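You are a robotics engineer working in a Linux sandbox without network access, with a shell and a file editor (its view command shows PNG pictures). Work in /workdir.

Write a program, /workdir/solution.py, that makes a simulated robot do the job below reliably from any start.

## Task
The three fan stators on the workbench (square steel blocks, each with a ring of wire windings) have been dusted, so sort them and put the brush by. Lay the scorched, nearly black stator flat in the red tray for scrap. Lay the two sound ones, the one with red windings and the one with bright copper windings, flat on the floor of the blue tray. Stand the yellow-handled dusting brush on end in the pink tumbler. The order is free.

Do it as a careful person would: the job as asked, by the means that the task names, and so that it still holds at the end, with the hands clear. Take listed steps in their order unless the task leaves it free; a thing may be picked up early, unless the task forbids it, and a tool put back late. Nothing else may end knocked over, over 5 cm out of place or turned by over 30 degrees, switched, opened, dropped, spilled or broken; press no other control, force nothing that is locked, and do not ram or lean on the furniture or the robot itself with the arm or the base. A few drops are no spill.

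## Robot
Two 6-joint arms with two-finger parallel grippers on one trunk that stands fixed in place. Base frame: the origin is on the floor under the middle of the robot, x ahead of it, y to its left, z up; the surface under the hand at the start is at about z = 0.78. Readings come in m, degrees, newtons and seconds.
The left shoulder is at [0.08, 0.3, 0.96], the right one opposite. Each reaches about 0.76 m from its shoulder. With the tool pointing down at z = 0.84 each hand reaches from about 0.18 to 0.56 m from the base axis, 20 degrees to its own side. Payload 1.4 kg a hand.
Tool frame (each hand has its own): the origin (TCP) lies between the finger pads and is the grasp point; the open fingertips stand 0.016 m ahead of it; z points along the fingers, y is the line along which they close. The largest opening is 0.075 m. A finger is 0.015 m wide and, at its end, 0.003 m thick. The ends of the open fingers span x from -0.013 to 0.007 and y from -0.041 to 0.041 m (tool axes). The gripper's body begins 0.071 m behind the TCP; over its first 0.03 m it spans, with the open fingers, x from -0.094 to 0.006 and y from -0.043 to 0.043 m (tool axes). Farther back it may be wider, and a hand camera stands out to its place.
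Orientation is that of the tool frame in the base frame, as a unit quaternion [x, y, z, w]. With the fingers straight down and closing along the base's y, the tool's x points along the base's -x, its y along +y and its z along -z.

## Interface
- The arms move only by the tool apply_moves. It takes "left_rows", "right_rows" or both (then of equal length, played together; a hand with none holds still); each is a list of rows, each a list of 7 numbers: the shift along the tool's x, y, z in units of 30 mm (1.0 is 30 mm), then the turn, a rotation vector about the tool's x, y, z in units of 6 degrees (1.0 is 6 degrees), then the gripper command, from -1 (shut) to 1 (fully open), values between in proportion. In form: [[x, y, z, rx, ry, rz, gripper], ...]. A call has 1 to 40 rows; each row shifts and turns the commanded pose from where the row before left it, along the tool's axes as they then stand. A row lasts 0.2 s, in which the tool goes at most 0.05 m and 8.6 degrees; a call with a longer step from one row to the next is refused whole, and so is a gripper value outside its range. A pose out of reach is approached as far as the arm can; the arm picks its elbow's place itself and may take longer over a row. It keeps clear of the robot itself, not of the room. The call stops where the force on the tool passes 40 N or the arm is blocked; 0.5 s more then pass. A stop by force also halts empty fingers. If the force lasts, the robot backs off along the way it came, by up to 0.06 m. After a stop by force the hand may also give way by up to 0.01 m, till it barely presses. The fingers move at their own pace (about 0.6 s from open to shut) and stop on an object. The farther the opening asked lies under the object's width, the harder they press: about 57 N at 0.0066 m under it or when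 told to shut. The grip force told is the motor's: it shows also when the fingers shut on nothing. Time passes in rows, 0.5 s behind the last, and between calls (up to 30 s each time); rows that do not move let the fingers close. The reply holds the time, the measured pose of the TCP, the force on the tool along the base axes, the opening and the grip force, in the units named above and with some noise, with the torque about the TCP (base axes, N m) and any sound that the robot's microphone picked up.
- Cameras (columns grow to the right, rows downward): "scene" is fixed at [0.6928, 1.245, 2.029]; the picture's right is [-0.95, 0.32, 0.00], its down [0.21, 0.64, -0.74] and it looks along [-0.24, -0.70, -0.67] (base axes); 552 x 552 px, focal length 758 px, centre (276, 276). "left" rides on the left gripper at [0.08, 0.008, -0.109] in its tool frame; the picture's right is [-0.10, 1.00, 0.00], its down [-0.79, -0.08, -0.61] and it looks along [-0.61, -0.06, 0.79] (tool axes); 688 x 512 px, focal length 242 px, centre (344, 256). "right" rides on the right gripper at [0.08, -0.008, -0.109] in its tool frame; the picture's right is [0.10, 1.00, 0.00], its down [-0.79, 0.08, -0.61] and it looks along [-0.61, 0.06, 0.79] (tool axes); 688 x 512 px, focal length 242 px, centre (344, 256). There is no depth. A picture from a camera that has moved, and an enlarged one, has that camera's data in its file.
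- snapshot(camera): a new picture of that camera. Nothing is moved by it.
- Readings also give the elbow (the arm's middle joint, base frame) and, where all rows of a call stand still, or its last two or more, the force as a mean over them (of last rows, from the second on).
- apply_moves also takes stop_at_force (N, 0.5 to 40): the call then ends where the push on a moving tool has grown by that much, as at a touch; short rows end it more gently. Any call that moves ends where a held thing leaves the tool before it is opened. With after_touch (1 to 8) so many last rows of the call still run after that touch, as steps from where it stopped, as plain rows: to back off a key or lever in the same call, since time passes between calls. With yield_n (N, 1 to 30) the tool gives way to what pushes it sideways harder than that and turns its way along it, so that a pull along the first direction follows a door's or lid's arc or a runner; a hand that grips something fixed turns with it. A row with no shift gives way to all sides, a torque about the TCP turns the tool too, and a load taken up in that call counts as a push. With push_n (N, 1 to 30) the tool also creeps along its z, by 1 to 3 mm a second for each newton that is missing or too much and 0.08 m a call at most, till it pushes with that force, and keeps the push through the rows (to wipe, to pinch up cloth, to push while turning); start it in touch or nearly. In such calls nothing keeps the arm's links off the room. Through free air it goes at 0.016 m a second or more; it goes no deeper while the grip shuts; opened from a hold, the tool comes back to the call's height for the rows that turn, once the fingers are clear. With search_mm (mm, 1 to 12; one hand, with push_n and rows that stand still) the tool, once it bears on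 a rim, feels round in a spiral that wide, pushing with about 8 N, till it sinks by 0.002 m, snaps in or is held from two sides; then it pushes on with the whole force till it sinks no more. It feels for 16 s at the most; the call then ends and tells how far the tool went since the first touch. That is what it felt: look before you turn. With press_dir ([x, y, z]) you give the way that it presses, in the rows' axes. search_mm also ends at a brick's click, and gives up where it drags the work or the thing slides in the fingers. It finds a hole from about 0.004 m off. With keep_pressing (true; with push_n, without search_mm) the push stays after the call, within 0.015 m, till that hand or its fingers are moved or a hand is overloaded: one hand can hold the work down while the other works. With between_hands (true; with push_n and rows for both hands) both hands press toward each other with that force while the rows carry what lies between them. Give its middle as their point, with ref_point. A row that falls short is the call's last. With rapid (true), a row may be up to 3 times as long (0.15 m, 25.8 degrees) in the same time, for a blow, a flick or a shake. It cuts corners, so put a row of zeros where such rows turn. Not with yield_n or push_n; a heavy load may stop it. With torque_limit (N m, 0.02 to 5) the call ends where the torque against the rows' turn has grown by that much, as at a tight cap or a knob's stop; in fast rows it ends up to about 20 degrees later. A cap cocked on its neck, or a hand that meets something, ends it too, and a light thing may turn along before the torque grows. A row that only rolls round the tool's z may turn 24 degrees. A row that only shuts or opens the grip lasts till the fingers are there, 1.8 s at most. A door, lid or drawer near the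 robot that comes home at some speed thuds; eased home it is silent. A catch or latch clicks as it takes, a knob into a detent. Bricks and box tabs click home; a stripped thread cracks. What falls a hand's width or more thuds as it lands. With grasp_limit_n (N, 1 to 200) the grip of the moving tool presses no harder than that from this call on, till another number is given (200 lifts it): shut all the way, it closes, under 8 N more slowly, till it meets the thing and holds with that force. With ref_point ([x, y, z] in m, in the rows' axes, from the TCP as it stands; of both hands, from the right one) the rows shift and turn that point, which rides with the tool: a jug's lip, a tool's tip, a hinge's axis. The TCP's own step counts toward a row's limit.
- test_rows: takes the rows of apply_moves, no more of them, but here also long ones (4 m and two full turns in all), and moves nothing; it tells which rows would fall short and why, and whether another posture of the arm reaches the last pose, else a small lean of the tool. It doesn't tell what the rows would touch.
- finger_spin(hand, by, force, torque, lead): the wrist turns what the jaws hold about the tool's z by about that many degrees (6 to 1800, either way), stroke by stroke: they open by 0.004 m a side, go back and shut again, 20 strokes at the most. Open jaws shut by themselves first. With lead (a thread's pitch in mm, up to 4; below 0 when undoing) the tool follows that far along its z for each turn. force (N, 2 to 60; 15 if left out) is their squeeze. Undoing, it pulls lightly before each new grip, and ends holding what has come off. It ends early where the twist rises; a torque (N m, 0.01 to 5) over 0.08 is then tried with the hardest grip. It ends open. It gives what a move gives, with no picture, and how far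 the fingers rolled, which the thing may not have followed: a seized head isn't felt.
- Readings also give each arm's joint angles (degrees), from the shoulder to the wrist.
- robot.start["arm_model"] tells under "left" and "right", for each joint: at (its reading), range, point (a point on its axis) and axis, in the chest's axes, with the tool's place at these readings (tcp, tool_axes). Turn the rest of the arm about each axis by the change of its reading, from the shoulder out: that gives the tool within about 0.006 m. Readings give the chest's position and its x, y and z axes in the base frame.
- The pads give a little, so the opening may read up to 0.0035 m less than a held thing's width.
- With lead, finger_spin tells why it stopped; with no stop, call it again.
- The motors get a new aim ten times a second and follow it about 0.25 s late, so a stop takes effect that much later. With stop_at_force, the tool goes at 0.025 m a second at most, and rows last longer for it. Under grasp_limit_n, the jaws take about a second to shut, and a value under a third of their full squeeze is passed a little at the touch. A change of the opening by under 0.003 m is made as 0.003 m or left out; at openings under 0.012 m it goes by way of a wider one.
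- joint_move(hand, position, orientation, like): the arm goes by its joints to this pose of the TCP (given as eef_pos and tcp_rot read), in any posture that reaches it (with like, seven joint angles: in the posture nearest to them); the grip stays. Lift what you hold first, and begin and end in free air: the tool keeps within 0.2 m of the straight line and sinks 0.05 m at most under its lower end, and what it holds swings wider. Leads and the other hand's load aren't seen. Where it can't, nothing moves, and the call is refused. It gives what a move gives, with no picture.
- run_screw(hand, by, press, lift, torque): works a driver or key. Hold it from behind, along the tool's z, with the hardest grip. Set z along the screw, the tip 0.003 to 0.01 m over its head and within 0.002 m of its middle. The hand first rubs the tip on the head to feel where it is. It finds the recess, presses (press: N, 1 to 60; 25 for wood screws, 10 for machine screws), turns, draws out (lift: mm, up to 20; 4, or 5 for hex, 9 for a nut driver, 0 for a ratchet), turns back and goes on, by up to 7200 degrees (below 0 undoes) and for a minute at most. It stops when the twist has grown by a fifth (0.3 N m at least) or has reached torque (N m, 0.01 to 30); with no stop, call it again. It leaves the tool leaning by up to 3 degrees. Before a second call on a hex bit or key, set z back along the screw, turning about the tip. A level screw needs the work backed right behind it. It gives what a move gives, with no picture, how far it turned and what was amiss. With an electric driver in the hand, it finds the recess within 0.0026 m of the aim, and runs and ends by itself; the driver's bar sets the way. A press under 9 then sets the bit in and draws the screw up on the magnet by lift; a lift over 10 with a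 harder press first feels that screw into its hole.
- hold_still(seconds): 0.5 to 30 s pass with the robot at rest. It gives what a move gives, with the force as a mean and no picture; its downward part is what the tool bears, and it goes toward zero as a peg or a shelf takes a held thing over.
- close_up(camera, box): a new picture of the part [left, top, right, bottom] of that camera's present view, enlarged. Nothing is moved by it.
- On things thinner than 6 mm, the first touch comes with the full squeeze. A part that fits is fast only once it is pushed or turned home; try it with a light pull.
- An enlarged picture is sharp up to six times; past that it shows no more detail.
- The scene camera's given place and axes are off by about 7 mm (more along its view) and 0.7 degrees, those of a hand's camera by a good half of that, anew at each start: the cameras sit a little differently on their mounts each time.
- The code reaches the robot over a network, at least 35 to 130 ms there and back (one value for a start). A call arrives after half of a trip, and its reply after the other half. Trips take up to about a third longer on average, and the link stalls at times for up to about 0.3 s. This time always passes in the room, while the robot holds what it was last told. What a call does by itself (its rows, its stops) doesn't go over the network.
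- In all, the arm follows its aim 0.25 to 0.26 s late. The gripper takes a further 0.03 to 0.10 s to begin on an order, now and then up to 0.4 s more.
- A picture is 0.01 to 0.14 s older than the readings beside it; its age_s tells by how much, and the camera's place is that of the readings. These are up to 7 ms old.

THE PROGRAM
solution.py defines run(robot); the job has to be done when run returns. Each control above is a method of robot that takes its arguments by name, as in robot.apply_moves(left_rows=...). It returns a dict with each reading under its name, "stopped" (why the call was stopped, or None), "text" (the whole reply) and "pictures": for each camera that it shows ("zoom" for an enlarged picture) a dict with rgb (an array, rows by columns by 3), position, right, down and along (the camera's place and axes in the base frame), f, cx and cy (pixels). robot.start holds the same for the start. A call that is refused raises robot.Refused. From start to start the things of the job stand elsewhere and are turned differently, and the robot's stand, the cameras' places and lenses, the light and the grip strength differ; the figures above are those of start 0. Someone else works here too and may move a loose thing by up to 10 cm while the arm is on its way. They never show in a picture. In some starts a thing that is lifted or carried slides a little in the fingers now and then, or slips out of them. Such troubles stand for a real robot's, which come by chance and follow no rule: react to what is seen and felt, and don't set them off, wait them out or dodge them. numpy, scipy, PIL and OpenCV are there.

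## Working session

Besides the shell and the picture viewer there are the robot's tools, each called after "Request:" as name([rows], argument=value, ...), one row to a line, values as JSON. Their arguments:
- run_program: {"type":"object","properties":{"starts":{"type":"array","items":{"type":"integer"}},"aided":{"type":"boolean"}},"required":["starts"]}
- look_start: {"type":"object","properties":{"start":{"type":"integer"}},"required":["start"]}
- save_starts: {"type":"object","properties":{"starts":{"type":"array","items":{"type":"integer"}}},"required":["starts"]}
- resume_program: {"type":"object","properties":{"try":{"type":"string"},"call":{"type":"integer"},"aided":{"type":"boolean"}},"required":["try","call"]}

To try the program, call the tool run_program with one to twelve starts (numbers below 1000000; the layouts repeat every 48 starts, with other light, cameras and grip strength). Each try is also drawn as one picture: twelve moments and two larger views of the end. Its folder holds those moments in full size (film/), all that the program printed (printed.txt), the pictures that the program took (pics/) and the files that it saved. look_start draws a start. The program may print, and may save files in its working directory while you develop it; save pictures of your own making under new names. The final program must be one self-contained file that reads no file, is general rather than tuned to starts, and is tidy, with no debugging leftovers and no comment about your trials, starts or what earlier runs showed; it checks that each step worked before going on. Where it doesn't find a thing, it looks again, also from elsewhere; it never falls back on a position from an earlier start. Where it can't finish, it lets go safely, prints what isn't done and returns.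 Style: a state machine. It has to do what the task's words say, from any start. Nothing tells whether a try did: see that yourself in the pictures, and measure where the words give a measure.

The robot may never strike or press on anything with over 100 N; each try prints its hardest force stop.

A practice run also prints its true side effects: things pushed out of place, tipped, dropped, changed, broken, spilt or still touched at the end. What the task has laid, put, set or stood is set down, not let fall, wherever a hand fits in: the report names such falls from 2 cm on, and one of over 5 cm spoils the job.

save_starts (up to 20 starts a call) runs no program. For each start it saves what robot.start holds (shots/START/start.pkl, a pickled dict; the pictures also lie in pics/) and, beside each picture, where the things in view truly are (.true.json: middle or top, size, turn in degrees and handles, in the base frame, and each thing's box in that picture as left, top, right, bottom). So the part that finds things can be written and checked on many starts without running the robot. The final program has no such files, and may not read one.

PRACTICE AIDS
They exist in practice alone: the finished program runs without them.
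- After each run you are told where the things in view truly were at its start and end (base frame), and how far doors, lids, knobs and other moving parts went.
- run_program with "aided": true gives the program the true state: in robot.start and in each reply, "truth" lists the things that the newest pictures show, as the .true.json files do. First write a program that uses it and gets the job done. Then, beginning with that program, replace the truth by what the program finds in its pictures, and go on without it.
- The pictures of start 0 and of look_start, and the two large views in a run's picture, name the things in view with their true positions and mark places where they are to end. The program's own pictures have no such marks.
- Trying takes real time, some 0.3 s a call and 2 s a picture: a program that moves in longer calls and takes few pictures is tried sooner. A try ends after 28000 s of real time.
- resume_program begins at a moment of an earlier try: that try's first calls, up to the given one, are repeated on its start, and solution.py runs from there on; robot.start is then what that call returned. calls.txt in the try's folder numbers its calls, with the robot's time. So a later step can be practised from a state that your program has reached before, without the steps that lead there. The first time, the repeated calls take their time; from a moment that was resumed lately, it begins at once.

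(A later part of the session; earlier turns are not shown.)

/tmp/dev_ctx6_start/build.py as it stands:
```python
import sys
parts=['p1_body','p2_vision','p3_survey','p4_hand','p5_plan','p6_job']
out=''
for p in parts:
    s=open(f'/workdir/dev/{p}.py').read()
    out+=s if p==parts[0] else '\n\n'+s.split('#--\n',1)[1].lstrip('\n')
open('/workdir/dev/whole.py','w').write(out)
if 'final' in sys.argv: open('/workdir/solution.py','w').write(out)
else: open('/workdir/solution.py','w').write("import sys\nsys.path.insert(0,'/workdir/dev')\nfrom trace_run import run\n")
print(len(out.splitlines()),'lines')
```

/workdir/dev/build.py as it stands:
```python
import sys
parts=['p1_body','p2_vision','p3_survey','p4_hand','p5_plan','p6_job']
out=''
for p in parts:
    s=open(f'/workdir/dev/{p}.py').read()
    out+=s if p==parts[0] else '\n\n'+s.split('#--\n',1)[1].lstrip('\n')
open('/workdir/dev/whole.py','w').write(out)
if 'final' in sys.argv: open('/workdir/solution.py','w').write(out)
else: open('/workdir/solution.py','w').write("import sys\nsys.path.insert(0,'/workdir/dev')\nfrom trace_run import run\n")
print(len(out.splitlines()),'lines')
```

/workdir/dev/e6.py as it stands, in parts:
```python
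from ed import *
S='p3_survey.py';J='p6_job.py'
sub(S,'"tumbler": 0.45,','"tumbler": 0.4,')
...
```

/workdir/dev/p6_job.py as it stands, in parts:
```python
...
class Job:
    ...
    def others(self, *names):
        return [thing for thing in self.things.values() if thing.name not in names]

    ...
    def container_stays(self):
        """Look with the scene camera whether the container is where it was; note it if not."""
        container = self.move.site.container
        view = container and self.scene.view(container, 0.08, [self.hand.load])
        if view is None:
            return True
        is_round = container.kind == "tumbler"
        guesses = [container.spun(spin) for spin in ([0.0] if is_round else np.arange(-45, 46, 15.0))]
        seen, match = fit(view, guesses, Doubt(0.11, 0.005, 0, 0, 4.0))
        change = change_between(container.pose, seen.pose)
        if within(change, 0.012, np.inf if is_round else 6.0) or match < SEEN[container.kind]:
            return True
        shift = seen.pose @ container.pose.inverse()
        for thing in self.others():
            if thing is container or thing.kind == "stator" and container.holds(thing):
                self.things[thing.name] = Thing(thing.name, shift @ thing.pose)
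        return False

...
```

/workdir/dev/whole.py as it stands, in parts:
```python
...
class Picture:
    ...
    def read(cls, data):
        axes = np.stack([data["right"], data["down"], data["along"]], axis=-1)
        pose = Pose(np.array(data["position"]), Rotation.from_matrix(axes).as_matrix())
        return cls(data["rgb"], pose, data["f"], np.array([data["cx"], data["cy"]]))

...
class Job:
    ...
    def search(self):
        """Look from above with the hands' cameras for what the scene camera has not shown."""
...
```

Request:
resume_program(try="069_start5106", call=46, aided=true)

```text
start 5106: the program ran to its end; ended at 219 s after 180 calls; force stops 0; side effects: none; picture: runs/070_start5106/film.png
truly, at the start (base frame, m): scorched fan stator middle [0.377, 0.045, 0.802], turned 78.0 degrees; red tray top [0.406, 0.239, 0.783], turned -104.0 degrees; red fan stator middle [0.564, -0.167, 0.799], turned -9.0 degrees; blue tray top [0.382, -0.338, 0.783], turned 166.0 degrees; copper fan stator middle [0.567, -0.077, 0.804], turned -100.0 degrees; yellow dusting brush middle [0.416, -0.123, 0.785], turned 29.0 degrees; pink tumbler middle [0.501, 0.047, 0.829], turned -89.0 degrees; blue tray middle [0.382, -0.338, 0.794], turned 166.0 degrees; red tray middle [0.406, 0.239, 0.805], turned -104.0 degrees; stator bolt middle [0.517, 0.3, 0.783], turned -130.0 degrees; fan rotor middle [0.567, 0.201, 0.796], turned -70.0 degrees; stator bolt middle [0.585, 0.333, 0.783], turned -60.0 degrees; fan regulator board middle [0.58, -0.425, 0.788], turned -86.0 degrees; fan capacitor middle [0.55, 0.49, 0.787], turned -30.0 degrees; hank of copper wire middle [0.715, -0.195, 0.786], turned -80.0 degrees; hank of burnt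 wire middle [0.745, -0.275, 0.786], turned -80.0 degrees
truly, at the end (base frame, m): scorched fan stator middle [0.408, 0.242, 0.805], turned 76.0 degrees; red tray top [0.406, 0.239, 0.783], turned -104.0 degrees; red fan stator middle [0.344, -0.329, 0.802], turned 77.0 degrees; blue tray top [0.382, -0.338, 0.783], turned 166.0 degrees; copper fan stator middle [0.42, -0.347, 0.806], turned -102.0 degrees; yellow dusting brush middle [0.416, -0.123, 0.785], turned 29.0 degrees; pink tumbler middle [0.501, 0.047, 0.829], turned -89.0 degrees; blue tray middle [0.382, -0.338, 0.794], turned 166.0 degrees; red tray middle [0.406, 0.239, 0.805], turned -104.0 degrees
truly, parts that move: bench scale tare button slides from 0 (shut) to 2 (open) mm: -0 at the start, -0 to -0 on the way, -0 at the end; test key slides from 0 (shut) to 2 (open) mm: -0 at the start, -0 to -0 on the way, -0 at the end; tester power key slides from 0 (shut) to 2 (open) mm: -0 at the start, -0 to -0 on the way, -0 at the end
Stopped in LIFT: Stopped('stopped in row 9 (right hand): the held thing left the tool; the commanded pose is now the measured one')
Not done: the brush is not in the tumbler
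calls 176 t 216.1 real 130 tries {'brush': 99, 'red stator': 1, 'copper stator': 2}
```

```bash
cd /workdir/runs/070_start5106; grep -v "fit .* stator" trace.txt | sed 's/np.float64//g' | cut -c1-150 | head -70
```

```text
  0  59.8 START
  2  62.1 SURVEY
  3  62.1   cal scene 0.84
 11  62.1   found scene tumtu[0,-2] redtr[-2,-3] blutr[0,2] redst[-1,-1] scost[-1,-3] copst[0,-1] brubr[0,-1]
 11  62.1 SEARCH
 11  62.1 CHOOSE
 11  62.1   direct red stator [(inf), (1.7)] goal 0.7
 11  62.1   direct copper stator [(7.6), (2.7)] goal 1.1
 11  62.1   move red stator right cost 1.7 lean -20 grip [0,0,4]  to blue tray
 11  62.1 APPROACH
 13  71.4   cal right 1.13
 14  72.4   settle True [-2,4,-4][1,1,0] trim [0,0,0][0,0,0]
 15  72.4   sight red stator True err [-4,-4,-5][1,-2,0]
 20  77.3   settle True [1,0,2][0,0,0] trim [-2,5,6][1,0,0]
 21  77.3   sight red stator True err [-2,-3,-3][1,-2,1]
 25  81.1 GRASP
 27  84.0   settle True [1,0,3][0,0,0] trim [-7,3,-10][0,1,0]
 28  85.5   gap 0.06
 28  85.5 LIFT
 30  88.9 CARRY
 31  88.9   load True [0,0,0][0,0,0] gap 0.06 tr [-1,-1,-2]
 32  93.6 AIM
 33  94.7   settle True [-1,0,-6][0,1,0] trim [-8,1,11][1,1,0]
 34  94.7   load True [0,0,0][0,0,0] gap 0.0597 tr [-2,-1,-3]
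 35  94.7   fit blue tray 0.93 d [0,0,0]
 36  94.7   fit blue tray 0.90 d [-6,-10,-8]
 36  94.7   sight blue tray True err [2,10,6][-1,-3,1]
 37  94.7   sight_brush True err [5,11,3][-1,-3,1] vs truth [3,9,0]
 39  96.9   load True [0,0,0][0,0,0] gap 0.0597 tr [3,9,0]
 40  96.9   fit blue tray 0.94 d [0,0,0]
 41  96.9   fit blue tray 0.92 d [2,2,-6]
 41  96.9   sight blue tray True err [-4,9,4][-2,-9,1]
 42  96.9   sight_brush False err [-4,9,4][-2,-9,1] vs truth [-6,7,1]
 45 100.2   load True [0,0,0][0,0,0] gap 0.0597 tr [-7,9,0]
 46 100.2   fit blue tray 0.88 d [0,0,0]
 47 100.2   fit blue tray 0.89 d [-2,2,-11]
 47 100.2   sight blue tray True err [-11,8,9][-3,-17,1]
 48 100.2   sight_brush False err [-11,8,9][-3,-17,1] vs truth [-13,8,5]
 54 106.7   settle False [7,0,2][1,5,-1] trim [0,0,0][0,0,0]
 54 106.7 CARRY
 55 106.7   load True [0,0,0][0,0,0] gap 0.0597 tr [-14,8,5]
 56 108.8 AIM
 58 109.7   load True [0,0,0][0,0,0] gap 0.0597 tr [-2,0,-3]
 59 109.7   fit blue tray 0.93 d [0,0,0]
 60 109.7   fit blue tray 0.92 d [-7,-6,-11]
 60 109.7   sight blue tray True err [-1,9,6][-2,-6,1]
 61 109.7   sight_brush False err [-1,9,6][-2,-6,1] vs truth [-3,8,3]
 63 112.1   load True [0,0,0][0,0,0] gap 0.0597 tr [-4,7,2]
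 64 112.1   fit blue tray 0.91 d [0,0,0]
 65 112.1   fit blue tray 0.92 d [-1,0,-6]
 65 112.1   sight blue tray True err [-6,8,7][-2,-12,0]
 66 112.1   sight_brush False err [-6,8,7][-2,-12,0] vs truth [-9,7,4]
 69 115.2   load True [1,-2,-4][-1,-1,-1] gap 0.0597 tr [-9,6,8]
 70 115.2   fit blue tray 0.83 d [1,0,0]
 71 115.2   fit blue tray 0.87 d [-3,1,-10]
 71 115.2   sight blue tray True err [-12,9,12][-4,-19,1]
 72 115.2   sight_brush False err [-12,9,12][-4,-19,1] vs truth [-15,7,13]
 78 121.5   settle False [9,0,-2][1,7,-1] trim [0,0,0][0,0,0]
 78 121.5 CARRY
 79 121.5   load True [1,-2,-4][-1,-1,-1] gap 0.0597 tr [-15,6,12]
 80 123.5 AIM
 82 124.3   load True [1,-2,-4][-1,-1,-1] gap 0.0597 tr [-3,-2,1]
 83 124.3   fit blue tray 0.93 d [0,0,0]
 84 124.3   fit blue tray 0.81 d [-5,-2,-7]
 84 124.3   sight blue tray True err [0,2,4][0,-5,0]
 85 124.3   sight_brush True err [2,7,-4][0,-5,0] vs truth [-1,5,-3]
 87 127.3 SET_DOWN
 92 132.8   touch -1 trim -16
 92 132.8 RELEASE z [-1] true [0,-3,2]
 96 137.4   sight red stator True err [-4,5,-4][2,-4,-1]
```

```bash
cd /workdir/dev; python3 - <<'E'
def rep(f,a,b):
    s=open(f).read(); assert s.count(a)==1,(f,a,s.count(a)); open(f,'w').write(s.replace(a,b))
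rep('p6_job.py','''        container = self.move.site.container
        blockers = self.others(container.name) + [self.hand.load]
''','''        container = self.move.site.container
        self.hand.error = np.zeros(6)  # or the bias of each look would add to that of the last
        blockers = self.others(container.name) + [self.hand.load]
''')
E
python3 build.py; cat > /workdir/solution.py <<'E'
def run(robot):
    r=robot.start
    print([r.get('right_'+k) for k in('eef_pos','force','finger_gap','joint angles')])
E
cd /workdir/runs/069_start5106; sed -n 281,301p calls.txt | awk '{printf "%s:%s ", $1,$2}'
```

```text
1989 lines
281:263.1 282:263.2 283:267.6 284:268.8 285:268.9 286:269.3 287:269.8 288:270.0 289:270.9 290:271.7 291:273.1 292:274.7 293:276.8 294:277.6 295:278.4 296:279.2 297:280.2 298:281.2 299:284.0 300:284.1 301:287.3 
```

Request:
resume_program(try="069_start5106", call=293)

```text
start 5106: the program ran to its end; ended at 277 s after 0 calls; force stops 0; side effects: stator b copper is still touched; picture: runs/071_start5106/film.png
truly, at the start (base frame, m): scorched fan stator middle [0.377, 0.045, 0.802], turned 78.0 degrees; red tray top [0.406, 0.239, 0.783], turned -104.0 degrees; red fan stator middle [0.564, -0.167, 0.799], turned -9.0 degrees; blue tray top [0.382, -0.338, 0.783], turned 166.0 degrees; copper fan stator middle [0.567, -0.077, 0.804], turned -100.0 degrees; yellow dusting brush middle [0.416, -0.123, 0.785], turned 29.0 degrees; pink tumbler middle [0.501, 0.047, 0.829], turned -89.0 degrees; blue tray middle [0.382, -0.338, 0.794], turned 166.0 degrees; red tray middle [0.406, 0.239, 0.805], turned -104.0 degrees; stator bolt middle [0.517, 0.3, 0.783], turned -130.0 degrees; fan rotor middle [0.567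, 0.201, 0.796], turned -70.0 degrees; stator bolt middle [0.585, 0.333, 0.783], turned -60.0 degrees; fan regulator board middle [0.58, -0.425, 0.788], turned -86.0 degrees; fan capacitor middle [0.55, 0.49, 0.787], turned -30.0 degrees; hank of copper wire middle [0.715, -0.195, 0.786], turned -80.0 degrees; hank of burnt wire middle [0.745, -0.275, 0.786], turned -80.0 degrees
truly, at the end (base frame, m): scorched fan stator middle [0.408, 0.242, 0.805], turned 76.0 degrees; red tray top [0.406, 0.239, 0.783], turned -104.0 degrees; red fan stator middle [0.392, -0.345, 0.802], turned -14.0 degrees; blue tray top [0.376, -0.337, 0.783], turned 166.0 degrees; copper fan stator middle [0.312, -0.323, 0.817], turned -105.0 degrees; yellow dusting brush middle [0.416, -0.123, 0.785], turned 29.0 degrees; pink tumbler middle [0.501, 0.047, 0.829], turned -89.0 degrees; blue tray middle [0.376, -0.337, 0.794], turned 166.0 degrees; fan regulator board middle [0.58, -0.425, 0.788], turned -86.0 degrees; hank of copper wire middle [0.715, -0.195, 0.786], turned -80.0 degrees; hank of burnt wire middle [0.745, -0.275, 0.786], turned -80.0 degrees; lead of the bench iron middle [0.725, -0.499, 0.786]
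truly, parts that move: bench scale tare button slides from 0 (shut) to 2 (open) mm: -0 at the start, -0 to -0 on the way, -0 at the end
[[0.315, -0.324, 0.8234], [6.0, -0.6, -7.3], 0.0621, [-1.0, -6.8, 0.0, 152.6, 4.9, 99.9, 12.1]]
```

```bash
cd /workdir/dev; python3 build.py final; grep -v "fit .* stator" ../runs/070_start5106/trace.txt | tail -32 | grep -E "settle|touch|RELEASE|move|sight" | cut -c1-130; python3 - <<'E'
import glob,re,numpy as np
rows=[]
for f in sorted(glob.glob('/workdir/runs/0[3-7]*/trace.txt')):
    name=None;trim=None;lean=None
    for l in open(f):
        m=re.search(r'move (\w+ ?\w*) (left|right) .*lean (-?\d+)',l)
        if m: name=m[1];lean=int(m[3]);trim=None
        if 'CARRY' in l: trim=None
        m=re.search(r'settle .*trim \[(-?\d+),(-?\d+),(-?\d+)\]',l)
        if m: trim=[int(x) for x in m.groups()]
        m=re.search(r'RELEASE z \[(-?\d+)\] true \[(-?\d+),(-?\d+),(-?\d+)\]',l)
        if m and name and 'stator' in name: rows.append((f.split('/')[3],lean,trim,[int(x) for x in m.groups()[1:]]))
o=np.array([r[3] for r in rows]);print(len(rows),'x',np.percentile(o[:,0],[0,1,5,50,95,99,100]),'y',np.percentile(o[:,1],[0,1,5,50,95,99,100]))
T=np.array([r[2]+r[3] for r in rows if r[2]]);print(len(T),np.polyfit(T[:,0],T[:,3],1).round(2),np.polyfit(T[:,1],T[:,4],1).round(2),np.percentile(T[:,0],[0,5,50,95,100]))
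E
```

```text
1989 lines
130 168.2   move copper stator right cost 1.0 lean 30 grip [0,0,4]  to blue tray
133 177.9   sight copper stator True err [1,-7,-5][2,2,3]
136 180.2   sight copper stator True err [0,-4,-4][-1,2,1]
142 186.9   settle True [1,0,2][0,0,0] trim [-1,0,-8][0,1,0]
148 196.7   settle True [-2,-3,-6][-1,1,0] trim [21,-3,23][0,-6,0]
151 196.7   sight blue tray True err [-2,4,-5][0,1,0]
152 196.7   sight_brush True err [-5,6,-6][0,1,0] vs truth [-3,2,-1]
157 200.0   sight blue tray True err [-8,6,-3][-1,0,0]
158 200.0   sight_brush True err [-4,6,-4][-1,0,0] vs truth [-2,0,-2]
160 203.6   settle True [-2,1,-5][0,0,-1] trim [16,-4,15][-1,-3,0]
163 207.8   touch -1 trim -6
163 207.8 RELEASE z [-1] true [-2,-2,1]
167 212.5   sight copper stator True err [1,5,-3][-1,2,-1]
283 x [-77.   -46.68  -7.     0.     7.    12.    48.  ] y [-163.    -34.72   -8.      0.      7.     26.54  161.  ]
231 [ 0.26 -2.98] [ 0.28 -0.52] [-25.  -1.   6.  18.  20.]
```

```bash
cd /workdir/dev; echo all > mode.txt; python3 build.py final; cp ../solution.py final_v5.py.txt; awk '{print length}' ../solution.py | sort -n | tail -1; diff final_v4.py.txt final_v5.py.txt
```

```text
1989 lines
110
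461,462c461,462
<     usual_light = np.median(light)
<     if wood.mean() > 0.1:
---
>     shows_wood = wood.mean() > 0.1
>     if shows_wood:
464c464
<         usual_light = np.median(light[wood])
---
>     full_light = np.percentile(light[wood] if shows_wood else light, 85)  # clear of shadows and dark things
491c491
<         "glow": light - usual_light + 1.6 * red - 1.3 * blue,
---
>         "glow": light - full_light + 1.6 * red - 1.3 * blue,
785c785
<     """How brightly a stator's windings glow beside the bench, and how red they are."""
---
>     """How brightly a stator's windings glow beside the lit bench, and how red they are."""
789c789,790
<     return np.array([np.median(view.sample(name, pixels, 1.0)) for name in ("glow", "hue")])
---
>     return np.array([np.percentile(view.sample("glow", pixels, 1.0), 75),
>                      np.median(view.sample("hue", pixels, 1.0))])
802,803c803,804
< WINDING_COLOURS = {"scorched stator": (0.1, 0.11), "red stator": (0.85, 0.24),
<                    "copper stator": (0.75, 0.08)}
---
> WINDING_COLOURS = {"scorched stator": (0.2, 0.11), "red stator": (0.98, 0.24),
>                    "copper stator": (0.93, 0.08)}
1866a1868
>         self.hand.error = np.zeros(6)  # or the bias of each look would add to that of the last
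```

Request:
run_program(starts=[5142,5146,5154,5108,5109,5110,5111,5112,5113,5114,5115,5116])

```text
start 5142: the program ran to its end; ended at 258 s after 225 calls; force stops 0; side effects: none; picture: runs/072_start5142/film.png
truly, at the start (base frame, m): scorched fan stator middle [0.347, 0.056, 0.802], turned 91.0 degrees; red tray top [0.489, 0.176, 0.783], turned -4.0 degrees; red fan stator middle [0.578, -0.245, 0.799], turned -44.0 degrees; blue tray top [0.395, -0.262, 0.783], turned 59.0 degrees; copper fan stator middle [0.592, -0.075, 0.804], turned 35.0 degrees; yellow dusting brush middle [0.378, -0.11, 0.785], turned 0.0 degrees; pink tumbler middle [0.452, 0.026, 0.829], turned 125.0 degrees; blue tray middle [0.395, -0.262, 0.794], turned 59.0 degrees; red tray middle [0.489, 0.176, 0.805], turned -4.0 degrees; stator bolt middle [0.567, 0.3, 0.783], turned -130.0 degrees; fan rotor middle [0.617, 0.201, 0.796], turned -70.0 degrees; stator bolt middle [0.635, 0.333, 0.783], turned -60.0 degrees; fan regulator board middle [0.63, -0.425, 0.788], turned -86.0 degrees; fan capacitor middle [0.6, 0.49, 0.787], turned -30.0 degrees; hank of copper wire middle [0.765, -0.195, 0.786], turned -80.0 degrees; hank of burnt wire middle [0.795, -0.275, 0.786], turned -80.0 degrees
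truly, at the end (base frame, m): scorched fan stator middle [0.489, 0.178, 0.805], turned 131.0 degrees; red tray top [0.489, 0.176, 0.783], turned -4.0 degrees; red fan stator middle [0.415, -0.227, 0.802], turned -32.0 degrees; blue tray top [0.395, -0.262, 0.783], turned 59.0 degrees; copper fan stator middle [0.374, -0.3, 0.806], turned 60.0 degrees; yellow dusting brush middle [0.465, 0.022, 0.859], turned -11.0 degrees; pink tumbler middle [0.455, 0.03, 0.829], turned 125.0 degrees; blue tray middle [0.395, -0.262, 0.794], turned 59.0 degrees
truly, parts that move: tester power key slides from 0 (shut) to 2 (open) mm: -0 at the start, -0 to -0 on the way, -0 at the end; station power key slides from 0 (shut) to 2 (open) mm: -0 at the start, -0 to -0 on the way, -0 at the end; bench scale tare button slides from 0 (shut) to 2 (open) mm: -0 at the start, -0 to -0 on the way, -0 at the end; test key slides from 0 (shut) to 2 (open) mm: -0 at the start, -0 to -0 on the way, -0 at the end
All done.

start 5146: the program ran to its end; ended at 187 s after 176 calls; force stops 0; side effects: none; picture: runs/072_start5146/film.png
truly, at the start (base frame, m): scorched fan stator middle [0.228, -0.199, 0.802], turned 53.0 degrees; red tray top [0.43, -0.136, 0.783], turned -140.0 degrees; red fan stator middle [0.243, -0.425, 0.799], turned -28.0 degrees; blue tray top [0.002, -0.497, 0.783], turned 30.0 degrees; copper fan stator middle [0.385, -0.425, 0.804], turned 93.0 degrees; yellow dusting brush middle [0.201, -0.283, 0.785], turned -41.0 degrees; pink tumbler middle [0.353, -0.268, 0.829], turned -166.0 degrees; red tray middle [0.43, -0.136, 0.805], turned -140.0 degrees; blue tray middle [0.002, -0.497, 0.794], turned 30.0 degrees; hank of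 copper wire middle [0.403, -0.608, 0.786], turned -125.0 degrees; fan rotor middle [0.578, -0.223, 0.796], turned -115.0 degrees; fan regulator board middle [0.145, -0.675, 0.788], turned -131.0 degrees; test key middle [0.537, -0.568, 0.832], slid to -0.0 (shut 0.0, open 0.002); stator bolt middle [0.613, -0.118, 0.783], turned -175.0 degrees; tester power key middle [0.573, -0.604, 0.832], slid to -0.0 (shut 0.0, open 0.002)
truly, at the end (base frame, m): scorched fan stator middle [0.431, -0.141, 0.805], turned 39.0 degrees; red tray top [0.43, -0.136, 0.783], turned -140.0 degrees; red fan stator middle [-0.031, -0.515, 0.802], turned 120.0 degrees; copper fan stator middle [0.047, -0.487, 0.806], turned -60.0 degrees; yellow dusting brush middle [0.35, -0.28, 0.862], turned -122.0 degrees; pink tumbler middle [0.36, -0.265, 0.829], turned -165.0 degrees; fan regulator board middle [0.145, -0.675, 0.788], turned -131.0 degrees; blue tray middle [0.002, -0.497, 0.794], turned 30.0 degrees; hank of copper wire middle [0.403, -0.608, 0.786], turned -125.0 degrees; hank of burnt wire middle [0.368, -0.686, 0.786], turned -125.0 degrees; lead of the bench iron middle [0.195, -0.83, 0.786]; bench scale tare button middle [0.395, -0.756, 0.799], slid to -0.0 (shut 0.0, open 0.002); test key middle [0.537, -0.568, 0.832], slid to -0.0 (shut 0.0, open 0.002); station power key middle [0.339, -0.905, 0.87], slid to -0.0 (shut 0.0, open 0.002); blue soldering iron middle [0.178, -0.949, 0.822], turned -45.0 degrees
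truly, parts that move: test key slides from 0 (shut) to 2 (open) mm: -0 at the start, -0 to -0 on the way, -0 at the end; tester power key slides from 0 (shut) to 2 (open) mm: -0 at the start, -0 to -0 on the way, -0 at the end; station power key slides from 0 (shut) to 2 (open) mm: -0 at the start, -0 to -0 on the way, -0 at the end; bench scale tare button slides from 0 (shut) to 2 (open) mm: -0 at the start, -0 to -0 on the way, -0 at the end
All done.

start 5154: the program ran to its end; ended at 205 s after 190 calls; force stops 0; side effects: none; picture: runs/072_start5154/film.png
truly, at the start (base frame, m): scorched fan stator middle [0.377, 0.045, 0.802], turned 78.0 degrees; red tray top [0.406, 0.239, 0.783], turned -104.0 degrees; red fan stator middle [0.564, -0.167, 0.799], turned -9.0 degrees; blue tray top [0.382, -0.338, 0.783], turned 166.0 degrees; copper fan stator middle [0.567, -0.077, 0.804], turned -100.0 degrees; yellow dusting brush middle [0.416, -0.123, 0.785], turned 29.0 degrees; pink tumbler middle [0.501, 0.047, 0.829], turned -89.0 degrees; blue tray middle [0.382, -0.338, 0.794], turned 166.0 degrees; red tray middle [0.406, 0.239, 0.805], turned -104.0 degrees; stator bolt middle [0.517, 0.3, 0.783], turned -130.0 degrees; fan rotor middle [0.567, 0.201, 0.796], turned -70.0 degrees; stator bolt middle [0.563, 0.397, 0.783], turned 20.0 degrees; stator bolt middle [0.585, 0.333, 0.783], turned -60.0 degrees; fan regulator board middle [0.58, -0.425, 0.788], turned -86.0 degrees; stator bolt middle [0.599, 0.425, 0.783], turned -15.0 degrees; fan capacitor middle [0.55, 0.49, 0.787], turned -30.0 degrees
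truly, at the end (base frame, m): scorched fan stator middle [0.412, 0.241, 0.805], turned 76.0 degrees; red tray top [0.406, 0.239, 0.783], turned -104.0 degrees; red fan stator middle [0.341, -0.329, 0.802], turned 77.0 degrees; blue tray top [0.382, -0.338, 0.783], turned 166.0 degrees; copper fan stator middle [0.418, -0.347, 0.806], turned -103.0 degrees; yellow dusting brush middle [0.485, 0.039, 0.862], turned -157.0 degrees; pink tumbler middle [0.502, 0.047, 0.829], turned -89.0 degrees; blue tray middle [0.382, -0.338, 0.794], turned 166.0 degrees; red tray middle [0.406, 0.239, 0.805], turned -104.0 degrees
truly, parts that move: bench scale tare button slides from 0 (shut) to 2 (open) mm: -0 at the start, -0 to -0 on the way, -0 at the end; test key slides from 0 (shut) to 2 (open) mm: -0 at the start, -0 to -0 on the way, -0 at the end; tester power key slides from 0 (shut) to 2 (open) mm: -0 at the start, -0 to -0 on the way, -0 at the end
All done.

start 5108: the program ran to its end; ended at 207 s after 180 calls; force stops 0; side effects: none; picture: runs/072_start5108/film.png
truly, at the start (base frame, m): scorched fan stator middle [0.393, 0.044, 0.802], turned -13.0 degrees; red tray top [0.367, 0.345, 0.783], turned -177.0 degrees; red fan stator middle [0.598, -0.168, 0.799], turned -171.0 degrees; blue tray top [0.379, -0.21, 0.783], turned 179.0 degrees; copper fan stator middle [0.635, -0.029, 0.804], turned -129.0 degrees; yellow dusting brush middle [0.474, -0.083, 0.785], turned 15.0 degrees; pink tumbler middle [0.48, 0.08, 0.829], turned -84.0 degrees; red tray middle [0.367, 0.345, 0.805], turned -177.0 degrees; blue tray middle [0.379, -0.21, 0.794], turned 179.0 degrees; stator bolt middle [0.567, 0.35, 0.783], turned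 -130.0 degrees; fan rotor middle [0.617, 0.251, 0.796], turned -70.0 degrees; fan regulator board middle [0.63, -0.375, 0.788], turned -86.0 degrees; stator bolt middle [0.635, 0.383, 0.783], turned -60.0 degrees; fan capacitor middle [0.6, 0.54, 0.787], turned -30.0 degrees; hank of copper wire middle [0.765, -0.145, 0.786], turned -80.0 degrees; hank of burnt wire middle [0.795, -0.225, 0.786], turned -80.0 degrees
truly, at the end (base frame, m): scorched fan stator middle [0.356, 0.345, 0.805], turned 93.0 degrees; red tray top [0.367, 0.345, 0.783], turned -178.0 degrees; red fan stator middle [0.419, -0.211, 0.802], turned 178.0 degrees; blue tray top [0.379, -0.21, 0.783], turned 179.0 degrees; copper fan stator middle [0.342, -0.205, 0.806], turned 163.0 degrees; yellow dusting brush middle [0.495, 0.078, 0.859], turned -8.0 degrees; pink tumbler middle [0.485, 0.086, 0.829], turned -84.0 degrees; red tray middle [0.367, 0.345, 0.805], turned -178.0 degrees
truly, parts that move: test key slides from 0 (shut) to 2 (open) mm: -0 at the start, -0 to -0 on the way, -0 at the end; bench scale tare button slides from 0 (shut) to 2 (open) mm: -0 at the start, -0 to -0 on the way, -0 at the end; tester power key slides from 0 (shut) to 2 (open) mm: -0 at the start, -0 to -0 on the way, -0 at the end
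All done.

start 5109: the program ran to its end; ended at 198 s after 177 calls; force stops 0; side effects: none; picture: runs/072_start5109/film.png
truly, at the start (base frame, m): scorched fan stator middle [0.387, 0.037, 0.802], turned 167.0 degrees; red tray top [0.492, 0.34, 0.783], turned 123.0 degrees; red fan stator middle [0.627, -0.197, 0.799], turned 57.0 degrees; blue tray top [0.405, -0.362, 0.783], turned 93.0 degrees; copper fan stator middle [0.623, -0.087, 0.804], turned 17.0 degrees; yellow dusting brush middle [0.462, -0.064, 0.785], turned 8.0 degrees; pink tumbler middle [0.603, 0.045, 0.829], turned -136.0 degrees; blue tray middle [0.405, -0.362, 0.794], turned 93.0 degrees; red tray middle [0.492, 0.34, 0.805], turned 123.0 degrees; stator bolt middle [0.617, 0.35, 0.783], turned -130.0 degrees; fan rotor middle [0.667, 0.251, 0.796], turned -70.0 degrees; fan regulator board middle [0.68, -0.375, 0.788], turned -86.0 degrees; stator bolt middle [0.685, 0.383, 0.783], turned -60.0 degrees; stator bolt middle [0.663, 0.447, 0.783], turned 20.0 degrees; stator bolt middle [0.699, 0.475, 0.783], turned -15.0 degrees; fan capacitor middle [0.65, 0.54, 0.787], turned -30.0 degrees
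truly, at the end (base frame, m): scorched fan stator middle [0.5, 0.339, 0.805], turned -146.0 degrees; red tray top [0.492, 0.34, 0.783], turned 123.0 degrees; red fan stator middle [0.404, -0.322, 0.802], turned 4.0 degrees; blue tray top [0.405, -0.362, 0.783], turned 93.0 degrees; copper fan stator middle [0.405, -0.402, 0.806], turned -86.0 degrees; yellow dusting brush middle [0.617, 0.047, 0.859], turned 38.0 degrees; pink tumbler middle [0.603, 0.045, 0.829], turned -136.0 degrees; blue tray middle [0.405, -0.362, 0.794], turned 93.0 degrees; red tray middle [0.492, 0.34, 0.805], turned 123.0 degrees
truly, parts that move: test key slides from 0 (shut) to 2 (open) mm: -0 at the start, -0 to -0 on the way, -0 at the end; tester power key slides from 0 (shut) to 2 (open) mm: -0 at the start, -0 to -0 on the way, -0 at the end; bench scale tare button slides from 0 (shut) to 2 (open) mm: -0 at the start, -0 to -0 on the way, -0 at the end; station power key slides from 0 (shut) to 2 (open) mm: -0 at the start, -0 to -0 on the way, -0 at the end
All done.

start 5110: the program ran to its end; ended at 207 s after 178 calls; force stops 0; side effects: none; picture: runs/072_start5110/film.png
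truly, at the start (base frame, m): scorched fan stator middle [0.323, 0.032, 0.802], turned 109.0 degrees; red tray top [0.395, 0.219, 0.783], turned 12.0 degrees; red fan stator middle [0.531, -0.207, 0.799], turned 9.0 degrees; blue tray top [0.341, -0.294, 0.783], turned 88.0 degrees; copper fan stator middle [0.533, -0.02, 0.804], turned 179.0 degrees; yellow dusting brush middle [0.324, -0.114, 0.785], turned 139.0 degrees; pink tumbler middle [0.588, 0.082, 0.829], turned -142.0 degrees; blue tray middle [0.341, -0.294, 0.794], turned 88.0 degrees; red tray middle [0.395, 0.219, 0.805], turned 12.0 degrees; stator bolt middle [0.517, 0.35, 0.783], turned -130.0 degrees; fan rotor middle [0.567, 0.251, 0.796], turned -70.0 degrees; fan regulator board middle [0.58, -0.375, 0.788], turned -86.0 degrees; fan capacitor middle [0.55, 0.54, 0.787], turned -30.0 degrees; hank of copper wire middle [0.715, -0.145, 0.786], turned -80.0 degrees; hank of burnt wire middle [0.745, -0.225, 0.786], turned -80.0 degrees; lead of the bench iron middle [0.725, -0.449, 0.786]
truly, at the end (base frame, m): scorched fan stator middle [0.394, 0.221, 0.805], turned 102.0 degrees; red tray top [0.395, 0.219, 0.783], turned 12.0 degrees; red fan stator middle [0.345, -0.255, 0.802], turned 89.0 degrees; copper fan stator middle [0.339, -0.332, 0.806], turned 89.0 degrees; yellow dusting brush middle [0.58, 0.073, 0.858], turned -158.0 degrees; pink tumbler middle [0.589, 0.083, 0.829], turned -142.0 degrees; blue tray middle [0.341, -0.294, 0.794], turned 88.0 degrees
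truly, parts that move: bench scale tare button slides from 0 (shut) to 2 (open) mm: -0 at the start, -0 to -0 on the way, -0 at the end; test key slides from 0 (shut) to 2 (open) mm: -0 at the start, -0 to -0 on the way, -0 at the end; tester power key slides from 0 (shut) to 2 (open) mm: -0 at the start, -0 to -0 on the way, -0 at the end; station power key slides from 0 (shut) to 2 (open) mm: -0 at the start, -0 to -0 on the way, -0 at the end; bottom right small parts cabinet drawer slides from 0 (shut) to 125 (open) mm: 0 at the start, 0 to 0 on the way, 0 at the end; third right small parts cabinet drawer slides from 0 (shut) to 125 (open) mm: 0 at the start, 0 to 0 on the way, 0 at the end; second right small parts cabinet drawer slides from 0 (shut) to 125 (open) mm: 0 at the start, 0 to 0 on the way, 0 at the end
All done.

start 5111: the program ran to its end; ended at 254 s after 222 calls; force stops 0; side effects: none; picture: runs/072_start5111/film.png
truly, at the start (base frame, m): scorched fan stator middle [0.464, 0.141, 0.802], turned 148.0 degrees; red tray top [0.474, 0.342, 0.783], turned -122.0 degrees; red fan stator middle [0.588, -0.132, 0.799], turned -69.0 degrees; blue tray top [0.435, -0.209, 0.783], turned -88.0 degrees; copper fan stator middle [0.678, -0.04, 0.804], turned -85.0 degrees; yellow dusting brush middle [0.506, 0.005, 0.785], turned -41.0 degrees; pink tumbler middle [0.657, 0.081, 0.829], turned 65.0 degrees; red tray middle [0.474, 0.342, 0.805], turned -122.0 degrees; blue tray middle [0.435, -0.209, 0.794], turned -88.0 degrees; stator bolt middle [0.617, 0.4, 0.783], turned -130.0 degrees; fan rotor middle [0.667, 0.301, 0.796], turned -70.0 degrees; fan regulator board middle [0.68, -0.325, 0.788], turned -86.0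 degrees; fan capacitor middle [0.65, 0.59, 0.787], turned -30.0 degrees; lead of the bench iron middle [0.825, -0.399, 0.786]
truly, at the end (base frame, m): scorched fan stator middle [0.47, 0.337, 0.805], turned 149.0 degrees; red tray top [0.474, 0.342, 0.783], turned -122.0 degrees; red fan stator middle [0.437, -0.172, 0.802], turned 4.0 degrees; blue tray top [0.435, -0.209, 0.783], turned -88.0 degrees; copper fan stator middle [0.446, -0.252, 0.806], turned -15.0 degrees; yellow dusting brush middle [0.639, 0.078, 0.862], turned -169.0 degrees; pink tumbler middle [0.657, 0.081, 0.829], turned 65.0 degrees
truly, parts that move: test key slides from 0 (shut) to 2 (open) mm: -0 at the start, -0 to -0 on the way, -0 at the end; tester power key slides from 0 (shut) to 2 (open) mm: -0 at the start, -0 to -0 on the way, -0 at the end; bench scale tare button slides from 0 (shut) to 2 (open) mm: -0 at the start, -0 to -0 on the way, -0 at the end
All done.

start 5112: the program ran to its end; ended at 224 s after 194 calls; force stops 0; side effects: none; picture: runs/072_start5112/film.png
truly, at the start (base frame, m): scorched fan stator middle [0.385, 0.017, 0.802], turned 35.0 degrees; red tray top [0.434, 0.288, 0.783], turned 134.0 degrees; red fan stator middle [0.604, -0.117, 0.799], turned -107.0 degrees; blue tray top [0.432, -0.303, 0.783], turned 131.0 degrees; copper fan stator middle [0.611, -0.027, 0.804], turned -90.0 degrees; yellow dusting brush middle [0.378, -0.06, 0.785], turned 0.0 degrees; pink tumbler middle [0.643, 0.08, 0.829], turned 26.0 degrees; red tray middle [0.434, 0.288, 0.805], turned 134.0 degrees; blue tray middle [0.432, -0.303, 0.794], turned 131.0 degrees; stator bolt middle [0.567, 0.35, 0.783], turned -130.0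 degrees; fan rotor middle [0.617, 0.251, 0.796], turned -70.0 degrees; fan regulator board middle [0.63, -0.375, 0.788], turned -86.0 degrees; stator bolt middle [0.635, 0.383, 0.783], turned -60.0 degrees; fan capacitor middle [0.6, 0.54, 0.787], turned -30.0 degrees; hank of copper wire middle [0.765, -0.145, 0.786], turned -80.0 degrees; lead of the bench iron middle [0.775, -0.449, 0.786]
truly, at the end (base frame, m): scorched fan stator middle [0.439, 0.292, 0.805], turned 44.0 degrees; red tray top [0.434, 0.288, 0.783], turned 133.0 degrees; red fan stator middle [0.404, -0.272, 0.802], turned 133.0 degrees; blue tray top [0.432, -0.303, 0.783], turned 131.0 degrees; copper fan stator middle [0.458, -0.335, 0.806], turned -139.0 degrees; yellow dusting brush middle [0.628, 0.069, 0.862], turned -144.0 degrees; pink tumbler middle [0.643, 0.08, 0.829], turned 25.0 degrees; red tray middle [0.434, 0.288, 0.805], turned 133.0 degrees; blue tray middle [0.432, -0.303, 0.794], turned 131.0 degrees
truly, parts that move: test key slides from 0 (shut) to 2 (open) mm: -0 at the start, -0 to -0 on the way, -0 at the end; tester power key slides from 0 (shut) to 2 (open) mm: -0 at the start, -0 to -0 on the way, -0 at the end; bench scale tare button slides from 0 (shut) to 2 (open) mm: -0 at the start, -0 to -0 on the way, -0 at the end; bottom right small parts cabinet drawer slides from 0 (shut) to 125 (open) mm: 0 at the start, 0 to 0 on the way, 0 at the end; third right small parts cabinet drawer slides from 0 (shut) to 125 (open) mm: 0 at the start, 0 to 0 on the way, 0 at the end
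All done.

start 5113: the program ran to its end; ended at 205 s after 187 calls; force stops 0; side effects: none; picture: runs/072_start5113/film.png
truly, at the start (base frame, m): scorched fan stator middle [0.301, -0.039, 0.802], turned -34.0 degrees; red tray top [0.345, 0.186, 0.783], turned 15.0 degrees; red fan stator middle [0.515, -0.226, 0.799], turned 11.0 degrees; blue tray top [0.378, -0.376, 0.783], turned 87.0 degrees; copper fan stator middle [0.491, -0.109, 0.804], turned 47.0 degrees; yellow dusting brush middle [0.328, -0.11, 0.785], turned 0.0 degrees; pink tumbler middle [0.471, -0.005, 0.829], turned 70.0 degrees; blue tray middle [0.378, -0.376, 0.794], turned 87.0 degrees; red tray middle [0.345, 0.186, 0.805], turned 15.0 degrees; stator bolt middle [0.517, 0.3, 0.783], turned -130.0 degrees; fan rotor middle [0.567, 0.201, 0.796], turned -70.0 degrees; stator bolt middle [0.585, 0.333, 0.783], turned -60.0 degrees; fan regulator board middle [0.58, -0.425, 0.788], turned -86.0 degrees; fan capacitor middle [0.55, 0.49, 0.787], turned -30.0 degrees; hank of copper wire middle [0.715, -0.195, 0.786], turned -80.0 degrees; hank of burnt wire middle [0.745, -0.275, 0.786], turned -80.0 degrees
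truly, at the end (base frame, m): scorched fan stator middle [0.349, 0.187, 0.805], turned 16.0 degrees; red tray top [0.345, 0.186, 0.783], turned 15.0 degrees; red fan stator middle [0.386, -0.339, 0.802], turned -3.0 degrees; blue tray top [0.378, -0.376, 0.783], turned 87.0 degrees; copper fan stator middle [0.381, -0.423, 0.806], turned -2.0 degrees; yellow dusting brush middle [0.453, -0.004, 0.862], turned 177.0 degrees; pink tumbler middle [0.472, -0.004, 0.829], turned 70.0 degrees; blue tray middle [0.378, -0.376, 0.794], turned 87.0 degrees
truly, parts that move: bench scale tare button slides from 0 (shut) to 2 (open) mm: -0 at the start, -0 to -0 on the way, -0 at the end; test key slides from 0 (shut) to 2 (open) mm: -0 at the start, -0 to -0 on the way, -0 at the end; tester power key slides from 0 (shut) to 2 (open) mm: -0 at the start, -0 to -0 on the way, -0 at the end; station power key slides from 0 (shut) to 2 (open) mm: -0 at the start, -0 to -0 on the way, -0 at the end
All done.

start 5114: the program ran to its end; ended at 235 s after 205 calls; force stops 0; side effects: none; picture: runs/072_start5114/film.png
truly, at the start (base frame, m): scorched fan stator middle [0.352, -0.012, 0.802], turned -133.0 degrees; red tray top [0.395, 0.155, 0.783], turned -80.0 degrees; red fan stator middle [0.608, -0.165, 0.799], turned 93.0 degrees; blue tray top [0.46, -0.365, 0.783], turned 92.0 degrees; copper fan stator middle [0.502, -0.031, 0.804], turned 13.0 degrees; yellow dusting brush middle [0.381, -0.131, 0.785], turned 19.0 degrees; pink tumbler middle [0.581, 0.057, 0.829], turned 178.0 degrees; blue tray middle [0.46, -0.365, 0.794], turned 92.0 degrees; red tray middle [0.395, 0.155, 0.805], turned -80.0 degrees; stator bolt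 middle [0.567, 0.3, 0.783], turned -130.0 degrees; fan rotor middle [0.617, 0.201, 0.796], turned -70.0 degrees; stator bolt middle [0.613, 0.397, 0.783], turned 20.0 degrees; stator bolt middle [0.635, 0.333, 0.783], turned -60.0 degrees; fan regulator board middle [0.63, -0.425, 0.788], turned -86.0 degrees; fan capacitor middle [0.6, 0.49, 0.787], turned -30.0 degrees; stator bolt middle [0.649, 0.425, 0.783], turned -15.0 degrees
truly, at the end (base frame, m): scorched fan stator middle [0.392, 0.155, 0.805], turned -125.0 degrees; red tray top [0.395, 0.155, 0.783], turned -80.0 degrees; red fan stator middle [0.453, -0.408, 0.802], turned 4.0 degrees; blue tray top [0.46, -0.365, 0.783], turned 92.0 degrees; copper fan stator middle [0.457, -0.322, 0.806], turned -86.0 degrees; yellow dusting brush middle [0.596, 0.055, 0.864], turned -9.0 degrees; pink tumbler middle [0.581, 0.057, 0.829], turned 179.0 degrees; blue tray middle [0.46, -0.365, 0.794], turned 92.0 degrees
truly, parts that move: test key slides from 0 (shut) to 2 (open) mm: -0 at the start, -0 to -0 on the way, -0 at the end; tester power key slides from 0 (shut) to 2 (open) mm: -0 at the start, -0 to -0 on the way, -0 at the end
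All done.

start 5115: the program ran to its end; ended at 261 s after 224 calls; force stops 0; side effects: none; picture: runs/072_start5115/film.png
truly, at the start (base frame, m): scorched fan stator middle [0.442, 0.059, 0.802], turned 122.0 degrees; red tray top [0.431, 0.249, 0.783], turned -18.0 degrees; red fan stator middle [0.564, -0.166, 0.799], turned 102.0 degrees; blue tray top [0.444, -0.341, 0.783], turned 38.0 degrees; copper fan stator middle [0.643, -0.071, 0.804], turned 156.0 degrees; yellow dusting brush middle [0.523, -0.006, 0.785], turned -89.0 degrees; pink tumbler middle [0.613, 0.081, 0.829], turned -131.0 degrees; red tray middle [0.431, 0.249, 0.805], turned -18.0 degrees; blue tray middle [0.444, -0.341, 0.794], turned 38.0 degrees; stator bolt middle [0.617, 0.35, 0.783], turned -130.0 degrees; fan rotor middle [0.667, 0.251, 0.796], turned -70.0 degrees; fan regulator board middle [0.68, -0.375, 0.788], turned -86.0 degrees; stator bolt middle [0.685, 0.383, 0.783], turned -60.0 degrees; stator bolt middle [0.663, 0.447, 0.783], turned 20.0 degrees; stator bolt middle [0.699, 0.475, 0.783], turned -15.0 degrees; fan capacitor middle [0.65, 0.54, 0.787], turned -30.0 degrees
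truly, at the end (base frame, m): scorched fan stator middle [0.434, 0.248, 0.805], turned 162.0 degrees; red tray top [0.431, 0.249, 0.783], turned -18.0 degrees; red fan stator middle [0.476, -0.314, 0.802], turned 128.0 degrees; blue tray top [0.444, -0.341, 0.783], turned 38.0 degrees; copper fan stator middle [0.413, -0.359, 0.806], turned -144.0 degrees; yellow dusting brush middle [0.599, 0.069, 0.862], turned -139.0 degrees; pink tumbler middle [0.613, 0.081, 0.829], turned -131.0 degrees
truly, parts that move: test key slides from 0 (shut) to 2 (open) mm: -0 at the start, -0 to -0 on the way, -0 at the end; bench scale tare button slides from 0 (shut) to 2 (open) mm: -0 at the start, -0 to -0 on the way, -0 at the end; tester power key slides from 0 (shut) to 2 (open) mm: -0 at the start, -0 to -0 on the way, -0 at the end
All done.

start 5116: the program ran to its end; ended at 209 s after 189 calls; force stops 0; side effects: none; picture: runs/072_start5116/film.png
truly, at the start (base frame, m): scorched fan stator middle [0.366, 0.045, 0.802], turned 103.0 degrees; red tray top [0.411, 0.21, 0.783], turned 3.0 degrees; red fan stator middle [0.451, -0.201, 0.799], turned -25.0 degrees; blue tray top [0.438, -0.364, 0.783], turned 4.0 degrees; copper fan stator middle [0.608, -0.078, 0.804], turned -114.0 degrees; yellow dusting brush middle [0.423, -0.086, 0.785], turned 145.0 degrees; pink tumbler middle [0.465, 0.032, 0.829], turned -167.0 degrees; blue tray middle [0.438, -0.364, 0.794], turned 4.0 degrees; red tray middle [0.411, 0.21, 0.805], turned 3.0 degrees; stator bolt middle [0.567, 0.3, 0.783], turned -130.0 degrees; fan rotor middle [0.617, 0.201, 0.796], turned -70.0 degrees; stator bolt middle [0.635, 0.333, 0.783], turned -60.0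 degrees; fan regulator board middle [0.63, -0.425, 0.788], turned -86.0 degrees; fan capacitor middle [0.6, 0.49, 0.787], turned -30.0 degrees; hank of copper wire middle [0.765, -0.195, 0.786], turned -80.0 degrees; hank of burnt wire middle [0.795, -0.275, 0.786], turned -80.0 degrees
truly, at the end (base frame, m): scorched fan stator middle [0.406, 0.214, 0.805], turned 136.0 degrees; red tray top [0.411, 0.21, 0.783], turned 3.0 degrees; red fan stator middle [0.394, -0.37, 0.802], turned -87.0 degrees; blue tray top [0.438, -0.364, 0.783], turned 3.0 degrees; copper fan stator middle [0.477, -0.362, 0.806], turned -180.0 degrees; yellow dusting brush middle [0.462, 0.02, 0.858], turned -126.0 degrees; pink tumbler middle [0.465, 0.032, 0.829], turned -167.0 degrees; blue tray middle [0.438, -0.364, 0.794], turned 3.0 degrees
truly, parts that move: test key slides from 0 (shut) to 2 (open) mm: -0 at the start, -0 to -0 on the way, -0 at the end; bench scale tare button slides from 0 (shut) to 2 (open) mm: -0 at the start, -0 to -0 on the way, -0 at the end; tester power key slides from 0 (shut) to 2 (open) mm: -0 at the start, -0 to -0 on the way, -0 at the end
All done.
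```

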